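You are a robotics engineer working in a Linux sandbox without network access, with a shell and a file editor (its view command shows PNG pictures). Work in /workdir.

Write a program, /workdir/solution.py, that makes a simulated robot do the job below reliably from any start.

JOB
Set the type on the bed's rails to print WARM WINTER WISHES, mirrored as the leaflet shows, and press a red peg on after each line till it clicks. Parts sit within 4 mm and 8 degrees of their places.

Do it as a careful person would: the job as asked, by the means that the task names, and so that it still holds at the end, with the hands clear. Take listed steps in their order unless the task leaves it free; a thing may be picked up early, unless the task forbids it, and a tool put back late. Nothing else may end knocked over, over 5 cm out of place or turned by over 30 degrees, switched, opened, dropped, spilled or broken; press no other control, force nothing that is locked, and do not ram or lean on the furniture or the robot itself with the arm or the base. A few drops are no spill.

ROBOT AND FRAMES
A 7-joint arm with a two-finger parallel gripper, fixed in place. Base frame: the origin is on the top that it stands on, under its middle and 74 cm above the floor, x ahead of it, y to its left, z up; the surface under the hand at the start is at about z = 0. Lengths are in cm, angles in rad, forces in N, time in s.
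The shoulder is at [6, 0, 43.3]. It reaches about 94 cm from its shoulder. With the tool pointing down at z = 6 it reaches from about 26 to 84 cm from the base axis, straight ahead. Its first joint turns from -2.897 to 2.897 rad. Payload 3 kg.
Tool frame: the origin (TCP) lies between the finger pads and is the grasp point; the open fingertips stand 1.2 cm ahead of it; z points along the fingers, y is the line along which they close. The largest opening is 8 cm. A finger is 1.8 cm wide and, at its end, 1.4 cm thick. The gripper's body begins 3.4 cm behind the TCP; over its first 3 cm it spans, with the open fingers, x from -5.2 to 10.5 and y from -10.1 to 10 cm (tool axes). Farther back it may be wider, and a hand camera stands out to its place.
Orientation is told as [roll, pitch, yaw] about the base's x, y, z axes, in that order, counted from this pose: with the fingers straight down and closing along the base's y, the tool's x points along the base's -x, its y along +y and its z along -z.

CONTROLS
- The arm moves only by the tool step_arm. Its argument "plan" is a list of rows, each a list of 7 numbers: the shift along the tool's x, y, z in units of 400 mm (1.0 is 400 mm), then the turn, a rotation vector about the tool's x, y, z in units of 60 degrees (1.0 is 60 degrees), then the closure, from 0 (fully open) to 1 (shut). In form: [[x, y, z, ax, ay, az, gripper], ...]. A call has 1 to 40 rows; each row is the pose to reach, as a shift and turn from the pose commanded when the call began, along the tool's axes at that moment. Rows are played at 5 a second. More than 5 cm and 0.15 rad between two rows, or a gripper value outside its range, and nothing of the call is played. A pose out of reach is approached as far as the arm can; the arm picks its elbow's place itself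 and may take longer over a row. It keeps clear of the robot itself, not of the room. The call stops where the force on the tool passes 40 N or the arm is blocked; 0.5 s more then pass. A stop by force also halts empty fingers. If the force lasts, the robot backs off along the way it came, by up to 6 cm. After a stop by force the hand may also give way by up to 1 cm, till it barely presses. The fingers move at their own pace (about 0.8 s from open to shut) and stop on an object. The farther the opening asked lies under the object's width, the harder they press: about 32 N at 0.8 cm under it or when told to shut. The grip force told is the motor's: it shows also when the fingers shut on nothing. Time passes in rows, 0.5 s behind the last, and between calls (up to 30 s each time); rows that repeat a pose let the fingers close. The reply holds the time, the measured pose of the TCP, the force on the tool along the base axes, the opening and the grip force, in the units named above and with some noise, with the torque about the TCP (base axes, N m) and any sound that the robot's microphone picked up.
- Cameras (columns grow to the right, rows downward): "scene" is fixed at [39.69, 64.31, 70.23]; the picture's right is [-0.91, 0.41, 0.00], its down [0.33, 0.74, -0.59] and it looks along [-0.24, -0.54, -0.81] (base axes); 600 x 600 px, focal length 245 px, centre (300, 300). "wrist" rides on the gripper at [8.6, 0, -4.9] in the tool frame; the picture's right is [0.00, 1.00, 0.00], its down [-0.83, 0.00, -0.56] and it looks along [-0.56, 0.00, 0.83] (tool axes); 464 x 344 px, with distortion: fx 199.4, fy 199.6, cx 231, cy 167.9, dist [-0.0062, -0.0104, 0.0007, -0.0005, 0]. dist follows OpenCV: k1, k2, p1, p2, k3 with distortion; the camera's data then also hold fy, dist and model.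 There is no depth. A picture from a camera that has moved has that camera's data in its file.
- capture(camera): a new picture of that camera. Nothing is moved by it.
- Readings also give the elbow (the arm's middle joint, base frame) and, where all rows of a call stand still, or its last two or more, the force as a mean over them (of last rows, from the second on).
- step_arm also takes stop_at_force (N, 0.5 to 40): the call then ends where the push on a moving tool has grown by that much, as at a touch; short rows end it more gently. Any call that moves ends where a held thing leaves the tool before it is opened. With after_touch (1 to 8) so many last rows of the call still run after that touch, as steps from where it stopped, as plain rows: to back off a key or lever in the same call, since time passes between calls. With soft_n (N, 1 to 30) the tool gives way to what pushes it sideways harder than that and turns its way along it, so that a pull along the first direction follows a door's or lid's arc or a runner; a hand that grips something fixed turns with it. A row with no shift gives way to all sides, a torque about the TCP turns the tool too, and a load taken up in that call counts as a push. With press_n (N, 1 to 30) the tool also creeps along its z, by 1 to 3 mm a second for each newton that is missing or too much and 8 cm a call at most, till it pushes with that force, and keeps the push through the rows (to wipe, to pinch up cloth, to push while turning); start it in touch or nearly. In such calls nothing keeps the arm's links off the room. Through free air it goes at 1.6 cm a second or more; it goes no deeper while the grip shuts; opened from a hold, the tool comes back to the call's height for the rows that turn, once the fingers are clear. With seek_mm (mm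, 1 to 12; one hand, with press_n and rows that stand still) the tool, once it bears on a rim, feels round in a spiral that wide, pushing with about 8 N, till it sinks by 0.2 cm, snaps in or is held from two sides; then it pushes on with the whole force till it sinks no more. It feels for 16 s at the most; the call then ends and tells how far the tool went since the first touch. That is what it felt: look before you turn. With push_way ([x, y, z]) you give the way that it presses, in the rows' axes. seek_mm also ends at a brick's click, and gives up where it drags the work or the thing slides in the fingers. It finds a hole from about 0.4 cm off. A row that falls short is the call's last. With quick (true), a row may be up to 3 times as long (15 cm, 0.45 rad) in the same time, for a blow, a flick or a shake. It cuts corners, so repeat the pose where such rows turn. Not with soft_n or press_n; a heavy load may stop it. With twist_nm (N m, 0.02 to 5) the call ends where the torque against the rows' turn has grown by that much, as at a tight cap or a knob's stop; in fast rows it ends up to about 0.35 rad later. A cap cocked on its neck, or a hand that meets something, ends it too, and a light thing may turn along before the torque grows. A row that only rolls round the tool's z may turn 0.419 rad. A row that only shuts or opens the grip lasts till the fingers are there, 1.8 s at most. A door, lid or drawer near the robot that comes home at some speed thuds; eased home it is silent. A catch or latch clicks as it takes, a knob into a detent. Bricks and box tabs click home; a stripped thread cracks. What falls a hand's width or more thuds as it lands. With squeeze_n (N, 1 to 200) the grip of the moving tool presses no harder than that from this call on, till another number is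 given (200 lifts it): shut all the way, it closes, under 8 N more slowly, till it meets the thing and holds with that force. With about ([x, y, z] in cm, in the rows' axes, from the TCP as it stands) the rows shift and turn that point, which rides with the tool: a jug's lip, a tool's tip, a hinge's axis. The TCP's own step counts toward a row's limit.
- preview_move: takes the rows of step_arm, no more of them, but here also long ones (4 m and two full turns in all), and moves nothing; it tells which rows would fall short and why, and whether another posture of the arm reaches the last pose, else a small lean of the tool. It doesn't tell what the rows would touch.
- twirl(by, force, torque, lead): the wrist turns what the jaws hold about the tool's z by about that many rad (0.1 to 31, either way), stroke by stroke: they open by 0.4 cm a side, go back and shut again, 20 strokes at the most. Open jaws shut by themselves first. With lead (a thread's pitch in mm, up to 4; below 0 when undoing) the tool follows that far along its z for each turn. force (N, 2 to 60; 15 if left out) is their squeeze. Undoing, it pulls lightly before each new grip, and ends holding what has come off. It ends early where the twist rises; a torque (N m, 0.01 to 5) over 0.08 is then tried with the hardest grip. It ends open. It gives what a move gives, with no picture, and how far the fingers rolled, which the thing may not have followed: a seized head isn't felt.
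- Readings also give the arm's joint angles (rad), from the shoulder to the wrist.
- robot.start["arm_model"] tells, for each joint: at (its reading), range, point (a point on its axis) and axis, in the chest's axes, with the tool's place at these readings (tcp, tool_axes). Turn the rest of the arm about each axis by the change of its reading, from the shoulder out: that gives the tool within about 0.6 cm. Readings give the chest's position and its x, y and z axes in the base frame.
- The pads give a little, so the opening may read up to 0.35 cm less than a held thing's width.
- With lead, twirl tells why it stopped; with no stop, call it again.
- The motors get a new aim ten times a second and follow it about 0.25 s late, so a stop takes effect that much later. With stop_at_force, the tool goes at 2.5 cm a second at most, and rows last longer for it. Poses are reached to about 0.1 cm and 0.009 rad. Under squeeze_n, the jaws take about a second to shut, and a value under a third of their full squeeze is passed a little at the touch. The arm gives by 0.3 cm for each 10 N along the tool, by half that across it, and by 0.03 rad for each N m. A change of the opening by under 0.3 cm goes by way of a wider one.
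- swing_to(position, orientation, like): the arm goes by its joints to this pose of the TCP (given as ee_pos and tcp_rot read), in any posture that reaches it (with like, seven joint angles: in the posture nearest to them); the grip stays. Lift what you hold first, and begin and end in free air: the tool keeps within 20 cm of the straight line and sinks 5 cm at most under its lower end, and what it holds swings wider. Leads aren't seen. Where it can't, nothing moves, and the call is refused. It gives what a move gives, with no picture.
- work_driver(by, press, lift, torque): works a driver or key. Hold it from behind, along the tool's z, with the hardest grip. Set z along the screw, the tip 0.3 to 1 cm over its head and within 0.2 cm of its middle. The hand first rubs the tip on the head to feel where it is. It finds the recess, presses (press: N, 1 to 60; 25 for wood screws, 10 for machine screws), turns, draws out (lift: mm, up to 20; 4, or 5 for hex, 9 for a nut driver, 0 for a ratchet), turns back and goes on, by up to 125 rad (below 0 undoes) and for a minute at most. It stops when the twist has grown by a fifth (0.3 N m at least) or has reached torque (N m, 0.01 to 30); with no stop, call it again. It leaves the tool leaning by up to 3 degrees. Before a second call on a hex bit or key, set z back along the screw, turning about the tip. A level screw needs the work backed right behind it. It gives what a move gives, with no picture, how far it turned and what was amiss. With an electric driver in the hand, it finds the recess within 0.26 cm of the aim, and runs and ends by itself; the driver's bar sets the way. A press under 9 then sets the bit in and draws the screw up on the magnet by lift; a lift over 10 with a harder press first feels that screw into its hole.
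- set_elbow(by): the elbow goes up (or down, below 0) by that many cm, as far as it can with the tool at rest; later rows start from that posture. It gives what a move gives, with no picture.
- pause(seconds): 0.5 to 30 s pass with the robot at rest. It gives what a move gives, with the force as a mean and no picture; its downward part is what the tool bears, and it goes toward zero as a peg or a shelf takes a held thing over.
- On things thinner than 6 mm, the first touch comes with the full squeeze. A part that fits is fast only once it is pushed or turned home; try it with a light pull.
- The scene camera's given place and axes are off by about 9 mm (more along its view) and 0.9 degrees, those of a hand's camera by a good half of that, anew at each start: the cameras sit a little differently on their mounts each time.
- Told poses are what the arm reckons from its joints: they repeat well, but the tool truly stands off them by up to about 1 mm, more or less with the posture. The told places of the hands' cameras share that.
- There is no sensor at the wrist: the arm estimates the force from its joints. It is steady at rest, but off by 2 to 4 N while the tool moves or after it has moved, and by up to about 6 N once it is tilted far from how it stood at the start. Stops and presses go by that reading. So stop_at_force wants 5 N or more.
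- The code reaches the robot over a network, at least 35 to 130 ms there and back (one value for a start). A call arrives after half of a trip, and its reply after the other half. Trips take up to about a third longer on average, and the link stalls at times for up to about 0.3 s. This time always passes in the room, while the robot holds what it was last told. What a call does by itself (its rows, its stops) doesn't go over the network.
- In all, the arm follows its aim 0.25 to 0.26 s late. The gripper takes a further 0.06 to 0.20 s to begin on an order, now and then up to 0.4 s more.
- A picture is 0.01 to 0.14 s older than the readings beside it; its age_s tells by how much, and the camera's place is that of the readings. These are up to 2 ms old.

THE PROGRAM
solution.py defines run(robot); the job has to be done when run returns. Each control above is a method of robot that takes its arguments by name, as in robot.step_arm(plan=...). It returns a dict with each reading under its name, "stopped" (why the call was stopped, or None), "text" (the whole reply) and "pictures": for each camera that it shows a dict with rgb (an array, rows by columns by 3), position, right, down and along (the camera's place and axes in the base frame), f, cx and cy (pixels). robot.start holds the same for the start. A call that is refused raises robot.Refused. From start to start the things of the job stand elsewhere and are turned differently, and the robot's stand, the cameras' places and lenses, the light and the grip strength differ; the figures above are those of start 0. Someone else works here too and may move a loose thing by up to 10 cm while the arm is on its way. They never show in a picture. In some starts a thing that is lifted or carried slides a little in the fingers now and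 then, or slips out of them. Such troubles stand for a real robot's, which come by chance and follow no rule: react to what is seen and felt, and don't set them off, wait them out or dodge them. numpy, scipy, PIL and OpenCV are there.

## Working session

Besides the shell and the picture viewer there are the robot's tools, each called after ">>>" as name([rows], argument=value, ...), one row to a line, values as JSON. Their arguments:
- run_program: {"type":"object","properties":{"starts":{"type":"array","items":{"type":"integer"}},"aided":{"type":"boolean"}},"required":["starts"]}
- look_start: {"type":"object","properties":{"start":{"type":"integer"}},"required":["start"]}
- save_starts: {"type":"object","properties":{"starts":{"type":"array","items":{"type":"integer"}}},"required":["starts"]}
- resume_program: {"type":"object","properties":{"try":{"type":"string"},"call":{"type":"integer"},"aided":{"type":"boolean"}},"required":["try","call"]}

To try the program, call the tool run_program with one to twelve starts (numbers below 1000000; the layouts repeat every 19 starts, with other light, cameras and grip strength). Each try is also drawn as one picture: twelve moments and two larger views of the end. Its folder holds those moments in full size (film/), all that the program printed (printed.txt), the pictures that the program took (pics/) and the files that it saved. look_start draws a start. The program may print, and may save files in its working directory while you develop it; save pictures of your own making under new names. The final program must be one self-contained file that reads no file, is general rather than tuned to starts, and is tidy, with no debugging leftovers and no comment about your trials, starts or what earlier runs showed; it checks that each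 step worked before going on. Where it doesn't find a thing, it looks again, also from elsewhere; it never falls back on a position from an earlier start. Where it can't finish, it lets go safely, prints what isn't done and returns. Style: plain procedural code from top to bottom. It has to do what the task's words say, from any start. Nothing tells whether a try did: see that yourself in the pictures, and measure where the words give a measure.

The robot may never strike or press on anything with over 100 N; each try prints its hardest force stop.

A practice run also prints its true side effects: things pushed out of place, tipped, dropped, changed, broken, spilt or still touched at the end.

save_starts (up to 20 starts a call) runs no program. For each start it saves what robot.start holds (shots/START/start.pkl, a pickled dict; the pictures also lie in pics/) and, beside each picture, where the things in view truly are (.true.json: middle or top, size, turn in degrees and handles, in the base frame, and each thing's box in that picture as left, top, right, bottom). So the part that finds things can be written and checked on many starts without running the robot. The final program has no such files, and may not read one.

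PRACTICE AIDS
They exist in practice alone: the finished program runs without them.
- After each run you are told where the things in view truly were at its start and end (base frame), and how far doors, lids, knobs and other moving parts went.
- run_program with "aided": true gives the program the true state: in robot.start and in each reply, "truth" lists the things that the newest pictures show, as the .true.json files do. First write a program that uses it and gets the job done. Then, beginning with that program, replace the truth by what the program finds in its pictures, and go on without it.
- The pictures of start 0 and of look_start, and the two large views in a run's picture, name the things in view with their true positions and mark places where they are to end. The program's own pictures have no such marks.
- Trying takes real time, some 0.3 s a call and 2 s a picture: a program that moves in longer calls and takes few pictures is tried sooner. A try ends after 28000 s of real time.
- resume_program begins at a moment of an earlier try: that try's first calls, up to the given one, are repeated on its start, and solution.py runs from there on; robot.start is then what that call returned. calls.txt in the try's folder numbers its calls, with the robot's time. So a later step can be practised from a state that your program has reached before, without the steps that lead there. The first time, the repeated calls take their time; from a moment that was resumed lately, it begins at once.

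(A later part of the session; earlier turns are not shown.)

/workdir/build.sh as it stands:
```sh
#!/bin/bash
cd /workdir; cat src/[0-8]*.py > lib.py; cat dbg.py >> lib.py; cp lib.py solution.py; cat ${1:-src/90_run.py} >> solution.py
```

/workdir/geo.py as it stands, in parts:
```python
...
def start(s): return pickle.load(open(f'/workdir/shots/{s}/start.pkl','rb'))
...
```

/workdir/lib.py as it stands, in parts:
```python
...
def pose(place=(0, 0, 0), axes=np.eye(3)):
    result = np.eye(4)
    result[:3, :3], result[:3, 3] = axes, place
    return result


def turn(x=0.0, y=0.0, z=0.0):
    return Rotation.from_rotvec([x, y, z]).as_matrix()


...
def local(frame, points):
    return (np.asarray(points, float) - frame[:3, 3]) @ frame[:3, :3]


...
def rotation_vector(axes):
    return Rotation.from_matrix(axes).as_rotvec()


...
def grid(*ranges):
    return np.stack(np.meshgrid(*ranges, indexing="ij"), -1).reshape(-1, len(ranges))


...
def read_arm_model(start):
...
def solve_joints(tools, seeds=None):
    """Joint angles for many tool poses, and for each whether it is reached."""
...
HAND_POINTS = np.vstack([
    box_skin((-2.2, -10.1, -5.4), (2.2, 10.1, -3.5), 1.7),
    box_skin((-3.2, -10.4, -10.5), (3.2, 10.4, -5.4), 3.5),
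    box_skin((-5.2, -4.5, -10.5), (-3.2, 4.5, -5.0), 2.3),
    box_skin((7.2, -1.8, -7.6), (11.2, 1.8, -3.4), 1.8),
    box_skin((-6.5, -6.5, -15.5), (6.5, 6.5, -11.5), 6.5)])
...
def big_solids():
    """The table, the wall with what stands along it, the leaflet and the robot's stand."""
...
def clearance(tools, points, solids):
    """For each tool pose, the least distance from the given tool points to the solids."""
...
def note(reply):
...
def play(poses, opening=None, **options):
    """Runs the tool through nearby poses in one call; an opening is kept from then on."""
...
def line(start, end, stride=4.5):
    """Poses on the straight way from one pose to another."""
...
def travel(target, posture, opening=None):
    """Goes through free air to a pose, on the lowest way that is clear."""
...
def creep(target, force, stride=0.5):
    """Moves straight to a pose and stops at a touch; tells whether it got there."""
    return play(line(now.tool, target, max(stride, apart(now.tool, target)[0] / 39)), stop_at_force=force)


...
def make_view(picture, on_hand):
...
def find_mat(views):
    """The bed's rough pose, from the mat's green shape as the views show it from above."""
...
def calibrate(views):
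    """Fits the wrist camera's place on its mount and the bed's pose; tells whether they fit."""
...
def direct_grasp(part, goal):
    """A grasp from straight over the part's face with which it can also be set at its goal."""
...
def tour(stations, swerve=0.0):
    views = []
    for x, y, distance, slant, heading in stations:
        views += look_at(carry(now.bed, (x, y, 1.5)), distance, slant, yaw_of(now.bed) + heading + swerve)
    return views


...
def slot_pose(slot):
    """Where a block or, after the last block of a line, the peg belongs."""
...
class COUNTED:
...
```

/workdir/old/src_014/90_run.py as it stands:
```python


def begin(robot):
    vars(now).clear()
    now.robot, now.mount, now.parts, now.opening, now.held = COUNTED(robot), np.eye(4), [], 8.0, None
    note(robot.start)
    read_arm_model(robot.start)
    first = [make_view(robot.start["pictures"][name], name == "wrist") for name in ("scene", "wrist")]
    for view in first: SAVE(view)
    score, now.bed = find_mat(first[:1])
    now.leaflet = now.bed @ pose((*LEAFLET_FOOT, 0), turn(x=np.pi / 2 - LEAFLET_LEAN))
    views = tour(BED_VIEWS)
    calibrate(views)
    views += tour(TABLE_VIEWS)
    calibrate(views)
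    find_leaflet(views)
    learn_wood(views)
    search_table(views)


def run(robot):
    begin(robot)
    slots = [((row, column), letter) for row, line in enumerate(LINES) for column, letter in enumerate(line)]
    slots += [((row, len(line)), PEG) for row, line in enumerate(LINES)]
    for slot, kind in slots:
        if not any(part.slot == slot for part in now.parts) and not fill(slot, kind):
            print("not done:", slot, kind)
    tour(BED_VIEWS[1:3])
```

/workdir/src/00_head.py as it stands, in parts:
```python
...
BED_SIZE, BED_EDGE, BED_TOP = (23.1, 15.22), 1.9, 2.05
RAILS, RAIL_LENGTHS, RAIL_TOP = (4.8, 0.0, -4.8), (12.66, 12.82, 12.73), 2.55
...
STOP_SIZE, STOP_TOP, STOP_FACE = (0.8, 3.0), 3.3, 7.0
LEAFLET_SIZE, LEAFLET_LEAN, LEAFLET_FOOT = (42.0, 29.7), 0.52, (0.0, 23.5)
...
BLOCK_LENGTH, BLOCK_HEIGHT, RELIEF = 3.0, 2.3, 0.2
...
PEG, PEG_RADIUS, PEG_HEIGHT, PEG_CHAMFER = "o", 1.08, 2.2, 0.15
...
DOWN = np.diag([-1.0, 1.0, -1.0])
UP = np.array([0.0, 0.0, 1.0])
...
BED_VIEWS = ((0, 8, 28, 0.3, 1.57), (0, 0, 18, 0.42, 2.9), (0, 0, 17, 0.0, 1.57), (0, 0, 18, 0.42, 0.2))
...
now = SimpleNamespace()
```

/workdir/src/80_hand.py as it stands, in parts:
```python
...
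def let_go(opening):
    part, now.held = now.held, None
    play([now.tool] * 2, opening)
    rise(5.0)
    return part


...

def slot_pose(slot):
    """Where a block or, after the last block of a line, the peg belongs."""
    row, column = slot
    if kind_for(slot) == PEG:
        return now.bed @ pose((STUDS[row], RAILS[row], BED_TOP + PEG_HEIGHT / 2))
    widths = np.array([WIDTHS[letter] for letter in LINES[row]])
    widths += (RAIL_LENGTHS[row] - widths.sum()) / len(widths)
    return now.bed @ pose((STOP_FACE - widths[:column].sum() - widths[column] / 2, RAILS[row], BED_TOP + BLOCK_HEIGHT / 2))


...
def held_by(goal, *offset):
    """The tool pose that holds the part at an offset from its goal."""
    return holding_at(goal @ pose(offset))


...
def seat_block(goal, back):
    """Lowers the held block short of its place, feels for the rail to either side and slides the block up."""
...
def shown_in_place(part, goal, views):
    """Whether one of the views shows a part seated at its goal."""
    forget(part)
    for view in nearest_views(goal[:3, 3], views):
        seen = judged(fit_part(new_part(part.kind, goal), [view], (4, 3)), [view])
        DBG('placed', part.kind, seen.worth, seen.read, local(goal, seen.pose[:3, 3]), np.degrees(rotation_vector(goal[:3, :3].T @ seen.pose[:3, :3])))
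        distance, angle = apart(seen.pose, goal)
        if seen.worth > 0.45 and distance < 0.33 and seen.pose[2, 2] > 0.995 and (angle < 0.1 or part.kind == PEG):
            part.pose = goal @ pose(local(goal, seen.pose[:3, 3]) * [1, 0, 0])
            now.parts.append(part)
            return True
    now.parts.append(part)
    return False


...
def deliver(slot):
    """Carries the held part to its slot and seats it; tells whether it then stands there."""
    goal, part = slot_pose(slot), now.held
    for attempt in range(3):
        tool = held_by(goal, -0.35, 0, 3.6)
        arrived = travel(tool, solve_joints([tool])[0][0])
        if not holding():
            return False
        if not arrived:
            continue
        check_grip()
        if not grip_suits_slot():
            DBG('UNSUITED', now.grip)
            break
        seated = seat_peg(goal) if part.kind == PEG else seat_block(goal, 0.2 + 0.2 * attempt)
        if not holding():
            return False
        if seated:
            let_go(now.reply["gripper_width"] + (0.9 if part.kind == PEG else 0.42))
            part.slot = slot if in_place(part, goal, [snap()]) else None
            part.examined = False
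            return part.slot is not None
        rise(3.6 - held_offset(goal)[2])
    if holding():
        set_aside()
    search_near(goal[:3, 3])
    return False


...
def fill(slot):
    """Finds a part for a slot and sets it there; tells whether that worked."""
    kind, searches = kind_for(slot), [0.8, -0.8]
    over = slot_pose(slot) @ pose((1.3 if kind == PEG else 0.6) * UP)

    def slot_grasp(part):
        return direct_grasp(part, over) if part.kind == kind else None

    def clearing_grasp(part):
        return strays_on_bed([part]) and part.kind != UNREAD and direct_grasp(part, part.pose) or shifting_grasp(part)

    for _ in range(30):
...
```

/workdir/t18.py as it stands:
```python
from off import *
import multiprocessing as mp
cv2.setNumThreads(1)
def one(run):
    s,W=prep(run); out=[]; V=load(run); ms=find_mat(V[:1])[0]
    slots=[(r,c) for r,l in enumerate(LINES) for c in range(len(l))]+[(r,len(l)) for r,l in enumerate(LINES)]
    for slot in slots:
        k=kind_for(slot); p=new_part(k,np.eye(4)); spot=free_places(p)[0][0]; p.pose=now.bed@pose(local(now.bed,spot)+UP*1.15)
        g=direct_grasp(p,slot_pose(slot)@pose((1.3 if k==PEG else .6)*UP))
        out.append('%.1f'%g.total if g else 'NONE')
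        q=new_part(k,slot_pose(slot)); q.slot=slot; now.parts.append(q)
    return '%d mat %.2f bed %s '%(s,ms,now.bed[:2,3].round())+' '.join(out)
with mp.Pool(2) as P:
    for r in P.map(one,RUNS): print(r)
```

View /workdir/a.png

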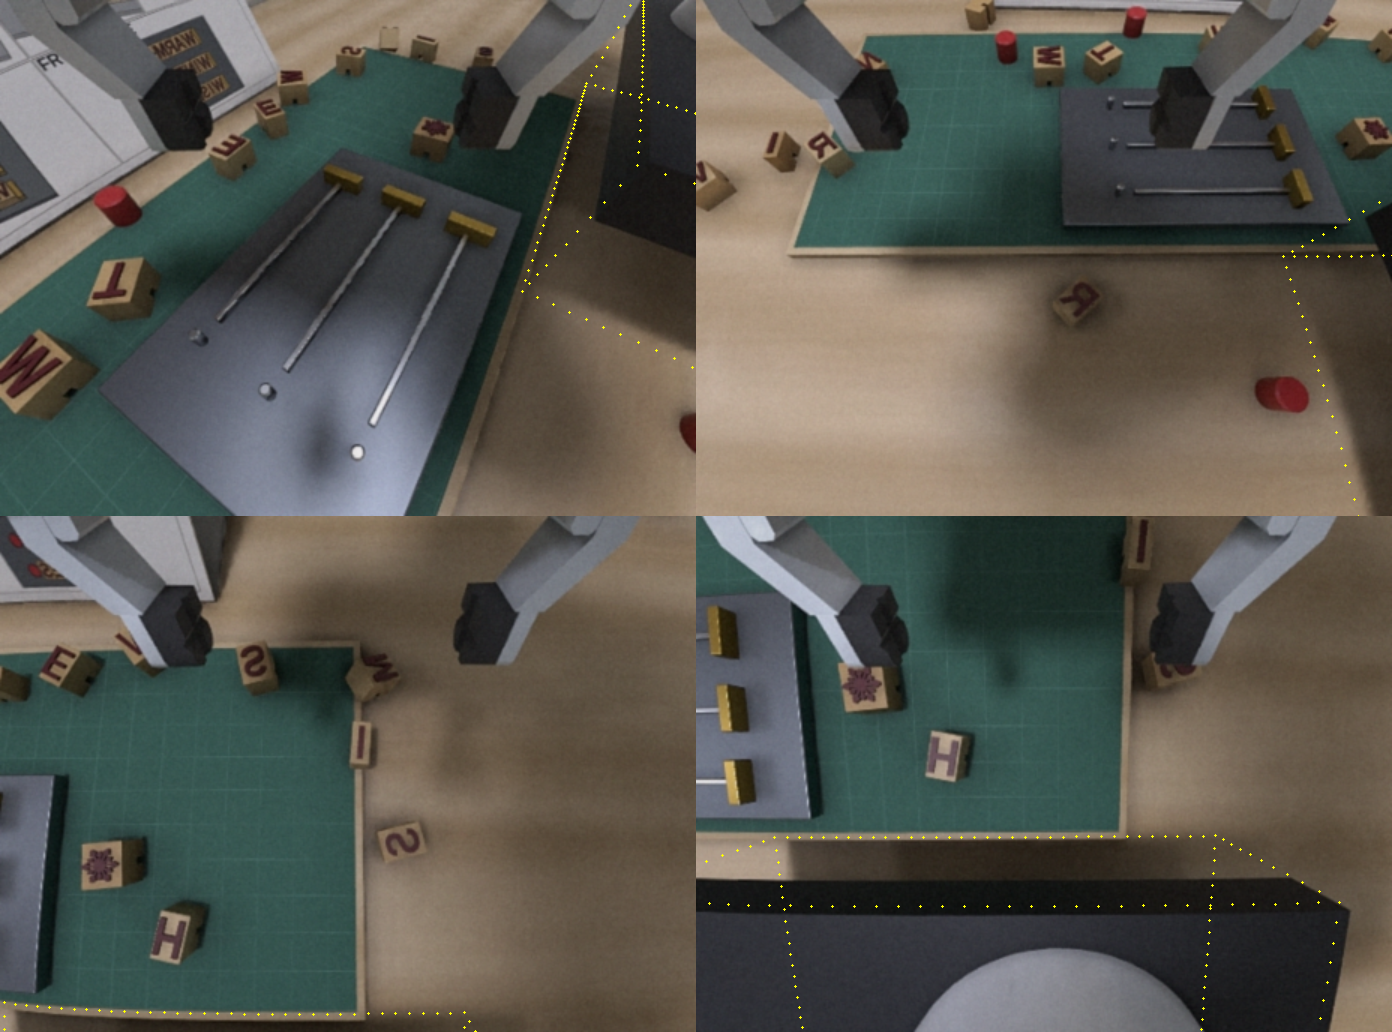

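```bash
cd /workdir && cat > exp5.py <<'EOF'


def run(robot):
    vars(now).clear()
    vars(now).update(robot=COUNTED(robot), mount=np.eye(4), parts=[], held=None, opening=8.0, rail_offset=0.0)
    note(robot.start); read_arm_model(robot.start)
    first = [make_view(robot.start["pictures"][name], name == "wrist") for name in ("scene",)]
    score, now.bed = find_mat(first)
    now.leaflet = now.bed @ pose((*LEAFLET_FOOT, 0), turn(x=np.pi / 2 - LEAFLET_LEAN))
    views = tour(BED_VIEWS); calibrate(views)
    print(now.bed[:2,3])
    for row in (2,1):
      for sg, lean in ((np.pi,0),(np.pi,0.12),(0,0),(0,-0.24)):
        g = slot_pose((row,0))
        at = lambda back, up: g @ pose((-back,0,0.9+up), turn(z=sg) @ DOWN @ turn(y=lean))
        t = at(6,4)
        ok = travel(t, solve_joints([t])[0][0], 3.0)
        creep(at(6,0.1), 8)
        rows=[]
        for back in np.arange(5.75,-1,-0.25):
            step = np.linalg.inv(now.tool) @ at(back,0.1)
            rows.append([*(step[:3, 3] / 40), *(rotation_vector(step[:3, :3]) / (np.pi / 3)), 1 - now.opening / 8])
        r = robot.preview_move(plan=np.array(rows).tolist())
        print(row, sg, lean, ok, r['text'][:330].replace('\n',' '))
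        creep(at(0.2,0.1), 8, 0.2)
        print('   reached', local(g, now.tool[:3,3]).round(2), now.reply['stopped'], now.joints.round(2), 'model', clearance([now.tool],HAND_POINTS,big_solids()).round(1))
        play(line(now.tool, at(6,0.5))+line(at(6,0.5),at(6,5)))
EOF
./build.sh exp5.py
```

```text
(no output)
```

>>> run_program(starts=[25])

```text
start 25: the program ran to its end; ended at 124 s after 51 calls; force stops 0; side effects: none; picture: runs/015_start25/film.png
truly, at the start (base frame, cm): letter w block middle [21.8, 72.1, 1.2], turned -43.0 degrees; letter a block middle [45.8, 49.0, 1.1], turned -125.0 degrees; letter r block middle [24.1, 60.4, 2.1], turned -44.0 degrees; letter m block middle [39.4, -6.4, 1.8], turned 30.0 degrees; snowflake block middle [25.8, 12.0, 2.1], turned -85.0 degrees; letter w block middle [35.1, 41.0, 2.1], turned -178.0 degrees; letter i block middle [34.0, -5.3, 2.1], turned 85.0 degrees; letter n block middle [34.7, 58.8, 2.1], turned -37.0 degrees; letter t block middle [35.7, 35.5, 2.1], turned 39.0 degrees; letter e block middle [40.1, 16.7, 2.1], turned 63.0 degrees; letter r block middle [11.0, 39.1, 1.2], turned -138.0 degrees; letter w block middle [42.0, 10.8, 2.1], turned -51.0 degrees; letter i block middle [25.4, 65.9, 1.2], turned 95.0 degrees; letter s block middle [40.0, 2.3, 2.1], turned 104.0 degrees; letter h block middle [21.3, 7.1, 2.1], turned 79.0 degrees; letter e block middle [39.1, 22.8, 2.1], turned -178.0 degrees
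truly, at the end (base frame, cm): letter w block middle [21.8, 72.1, 1.2], turned -43.0 degrees; letter a block middle [45.8, 49.0, 1.1], turned -125.0 degrees; letter r block middle [24.1, 60.4, 2.1], turned -44.0 degrees; snowflake block middle [25.8, 12.0, 2.1], turned -85.0 degrees; letter w block middle [35.1, 41.0, 2.1], turned -178.0 degrees; letter i block middle [34.0, -5.3, 2.1], turned 85.0 degrees; letter n block middle [34.7, 58.8, 2.1], turned -37.0 degrees; letter t block middle [35.7, 35.5, 2.1], turned 39.0 degrees; letter e block middle [40.1, 16.7, 2.1], turned 63.0 degrees; letter r block middle [11.0, 39.1, 1.2], turned -138.0 degrees; letter w block middle [42.0, 10.8, 2.1], turned -51.0 degrees; letter i block middle [25.4, 65.9, 1.2], turned 95.0 degrees; letter s block middle [40.0, 2.3, 2.1], turned 104.0 degrees; letter h block middle [21.3, 7.1, 2.1], turned 79.0 degrees; letter e block middle [39.1, 22.8, 2.1], turned -178.0 degrees; letter s block middle [27.2, -8.1, 1.2], turned 14.0 degrees
would meet the robot's body; short by 0.4 cm and 0.0 rad; no clear posture reaches the last pose from here; it does with the tool turned by [-0.524, 0.0, 0.0] rad about the base axes)
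   reached [-0.66  0.04  1.06] None [ 1.26  0.67 -0.29  2.87 -0.46 -0.41 -0.12] model [-0.4]
2 3.141592653589793 0.12 True would fall short: row 25, 26, 27 (row 25: the arm would meet the robot's body; short by 0.3 cm and 0.0 rad; no clear posture reaches the last pose from here; it does with the tool turned by [-0.262, 0.0, 0.0] rad about the base axes)
   reached [-0.2   0.01  1.05] None [ 1.28  0.62 -0.29  2.84 -0.49 -0.22 -0.06] model [-0.4]
2 0 0 True would fall short: row 22, 23, 24, 25, 26, 27 (row 22: the arm would meet the robot's body; short by 0.3 cm and 0.0 rad; no clear posture reaches the last pose from here; it does with the tool turned by [0.0, 0.524, 0.0] rad about the base axes)
   reached [-0.9  -0.01  0.95] None [ 0.52  0.65  0.21  2.58 -2.17  0.15 -1.85] model [-0.5]
2 0 -0.24 True would fall short: row 27 (row 27: the arm would meet the robot's body; short by 0.4 cm and 0.0 rad; no clear posture reaches the last pose from here; it does with the tool turned by [-0.262, 0.0, 0.0] rad about the base axes)
   reached [-0.1  -0.03  1.05] None [ 0.75  0.58  0.08  2.68 -1.31  0.22 -2.56] model [0.]
1 3.141592653589793 0 True would fall short: row 24, 25, 26, 27 (row 24: the arm would meet the robot's body; short by 0.4 cm and 0.0 rad; no clear posture reaches the last pose from here; it does with the tool turned by [-0.262, 0.0, 0.0] rad about the base axes)
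   reached [-0.45 -0.04  1.03] None [ 0.89  0.63  0.03  2.83  0.08 -0.33 -0.73] model [-0.6]
1 3.141592653589793 0.12 True would fall short: row 26, 27 (row 26: the arm would meet the robot's body; short by 0.4 cm and 0.0 rad; no clear posture reaches the last pose from here; it does with the tool turned by [-0.262, 0.0, 0.0] rad about the base axes)
   reached [-0.18 -0.04  0.96] None [ 1.07  0.6  -0.06  2.8   0.21 -0.16 -0.75] model [-0.4]
1 0 0 True would fall short: row 23, 24, 25, 26, 27 (row 23: the arm would meet the robot's body; short by 0.3 cm and 0.0 rad; no clear posture reaches the last pose from here; it does with the tool turned by [0.0, 0.262, 0.0] rad about the base axes)
   reached [-0.68 -0.03  0.93] None [ 1.33  0.76 -0.56  2.71 -1.01 -0.44 -2.84] model [-0.5]
1 0 -0.24 True every row is in reach
   reached [-0.24 -0.1   1.05] None [ 0.8   0.57 -0.04  2.66 -1.08  0.18 -2.85] model [0.2]
```

```bash
cd /workdir && python - <<'EOF'
def sub(path, a, b):
    s=open(path).read(); assert s.count(a)==1, (path,a,s.count(a)); open(path,'w').write(s.replace(a,b))
P='src/80_hand.py'
sub(P,'''def slot_pose(slot):
    """Where a block or, after the last block of a line, the peg belongs."""
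''','''def slot_pose(slot, short=0.0):
    """Where a block or, after the last block of a line, the peg belongs; a block may be left short of it."""
''')
sub(P,'''    return now.bed @ pose((STOP_FACE - widths[:column].sum() - widths[column] / 2, RAILS[row], BED_TOP + BLOCK_HEIGHT / 2))
''','''    along = STOP_FACE - widths[:column].sum() - widths[column] / 2 - short
    return now.bed @ pose((along, RAILS[row], BED_TOP + BLOCK_HEIGHT / 2))


def shortfall(slot):
    """How far short of its slot the robot's stand makes the hand leave a block; the next block pushes it home."""
    shorts = np.arange(0, 4, 0.25)
    tools = [slot_pose(slot, short) @ pose(0.9 * UP, DOWN) for short in shorts]
    return shorts[np.argmax(clearance(tools, HAND_POINTS, big_solids()) > 0.5)]


def entry_of(slot):
    """How far short of its slot a block has to come down."""
    return max(shortfall(slot), shortfall((slot[0], max(0, slot[1] - 1))))
''')
sub(P,'''            part.pose = goal @ pose(local(goal, seen.pose[:3, 3]) * [1, 0, 0])
''','''            part.pose = goal
''')
sub(P,'''    goal, part = slot_pose(slot), now.held
    for attempt in range(3):
        tool = held_by(goal, -0.35, 0, 3.6)
''','''    part, short = now.held, shortfall(slot)
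    goal, back = slot_pose(slot, short), entry_of(slot) - short + 0.2
    for attempt in range(3):
        tool = held_by(goal, -back - 0.15, 0, 3.6)
''')
sub(P,'seat_block(goal, 0.2 + 0.2 * attempt)','seat_block(goal, back + 0.2 * attempt)')
sub(P,'''            let_go(now.reply["gripper_width"] + (0.9 if part.kind == PEG else 0.42))
''','''            let_go(now.reply["gripper_width"] + (0.9 if part.kind == PEG else 0.42))
            for other in now.parts:
                if other.slot and other.slot[0] == slot[0]:
                    other.pose = slot_pose(other.slot, short)
''')
sub(P,'over = slot_pose(slot) @ pose((1.3','over = slot_pose(slot, entry_of(slot)) @ pose((1.3')
EOF
sed -i 's/slot_pose(slot)@pose((1.3/slot_pose(slot,entry_of(slot))@pose((1.3/; s/out.append(.%.1f.%g.total if g else .NONE.)/out.append(("%.1f"%g.total if g else "NONE")+("(%.2f)"%shortfall(slot) if shortfall(slot) else ""))/; s/q=new_part(k,slot_pose(slot))/q=new_part(k,slot_pose(slot,shortfall(slot)))/' t18.py
./build.sh && export OMP_NUM_THREADS=1 OPENBLAS_NUM_THREADS=1 && python t18.py | grep -E "\(|NONE|^17|^0 "
```

```text
0 mat 0.72 bed [41.  6.] 0.3 0.3 0.3 0.3 0.3 0.5 0.4 0.3 0.3 0.3 0.3 0.7 0.5 0.4 0.4 0.3 0.3 0.3 0.3 0.3
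6 mat 0.77 bed [25. 28.] 0.3 0.2 0.2 0.2 0.2 0.8(2.50) 0.3(0.25) NONE 0.2 0.2 0.2 NONE 0.4(2.25) 0.3(0.50) 0.3 0.2 0.2 0.2 0.2 0.2
17 mat 0.76 bed [37.  3.] 0.3 0.3 0.2 0.2 0.2 0.7 0.4 0.3 0.3 0.2 0.2 1.3 0.9 0.7 0.5 0.3 0.3 0.2 0.2 0.2
25 mat 0.76 bed [24. 28.] 0.3 0.2 0.2 0.2 0.2 0.8(2.50) 0.3(0.50) NONE 0.2 0.2 0.2 NONE 0.4(2.50) 0.3(0.75) 0.3 0.2 0.2 0.2 0.2 0.2
```

```bash
cd /workdir && python - <<'EOF'
def sub(path, a, b):
    s=open(path).read(); assert s.count(a)==1, (path,a,s.count(a)); open(path,'w').write(s.replace(a,b))
P='src/80_hand.py'
sub(P,'''    shorts = np.arange(0, 4, 0.25)
    tools = [slot_pose(slot, short) @ pose(0.9 * UP, DOWN) for short in shorts]
    return shorts[np.argmax(clearance(tools, HAND_POINTS, big_solids()) > 0.5)]
''','''    choices = grid(np.arange(0, 5, 0.25), (0, np.pi))
    tools = [slot_pose(slot, short) @ pose(0.9 * UP, turn(z=way) @ DOWN) for short, way in choices]
    return choices[np.argmax(clearance(tools, HAND_POINTS, big_solids()) > 0.4), 0]
''')
sub(P,'''    over = slot_pose(slot, entry_of(slot)) @ pose((1.3 if kind == PEG else 0.6) * UP)
''','''    entry = slot_pose(slot, entry_of(slot))
''')
sub(P,'direct_grasp(part, over) if','direct_grasp(part, entry) if')
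sub('t18.py','slot_pose(slot,entry_of(slot))@pose((1.3 if k==PEG else .6)*UP)','slot_pose(slot,entry_of(slot))')
sub('t18.py','q.slot=slot; now.parts.append(q)','''q.slot=slot; now.parts.append(q)
        for o in now.parts:
            if o.slot[0]==slot[0]: o.pose=slot_pose(o.slot,shortfall(slot))''')
sub('t18.py','ms=find_mat(V[:1])[0]','ms=0')
sub('t18.py','''"%.1f"%g.total if g''','''"%.1f%s"%(g.total,'<>'[int(g.grip[0,0]>0)]) if g''')
EOF
./build.sh && export OMP_NUM_THREADS=1 OPENBLAS_NUM_THREADS=1 && python t18.py | grep -E "\(|NONE|^17|^0 "
```

```text
0 mat 0.00 bed [41.  6.] 0.3> 0.3> 0.3> 0.3> 0.3> 0.4> 0.4< 0.3< 0.3> 0.3> 0.3> 0.7> 0.5< 0.4> 0.4> 0.3> 0.3> 0.3< 0.3< 0.3<
6 mat 0.00 bed [25. 28.] 0.2> 0.2> 0.2> 0.2> 0.2> 0.8>(2.50) 0.3<(0.25) 0.2< 0.2> 0.2> 0.2> 0.9>(2.50) 0.3<(0.25) 0.3> 0.3> 0.2> 0.2> 0.2< 0.2< 0.2<
17 mat 0.00 bed [37.  3.] 0.3> 0.2> 0.2> 0.2> 0.2> 0.6> 0.4< 0.3< 0.3> 0.2> 0.2> 1.3> 0.9< 0.7> 0.4> 0.3> 0.3> 0.2< 0.2< 0.2<
25 mat 0.00 bed [24. 28.] 0.2> 0.2> 0.2> 0.2> 0.2> 0.8>(2.50) 0.3<(0.25) 0.2< 0.2> 0.2> 0.2> 0.9>(2.50) 0.4>(0.25) 0.4> 0.3> 0.2> 0.2> 0.2< 0.2< 0.2<
```

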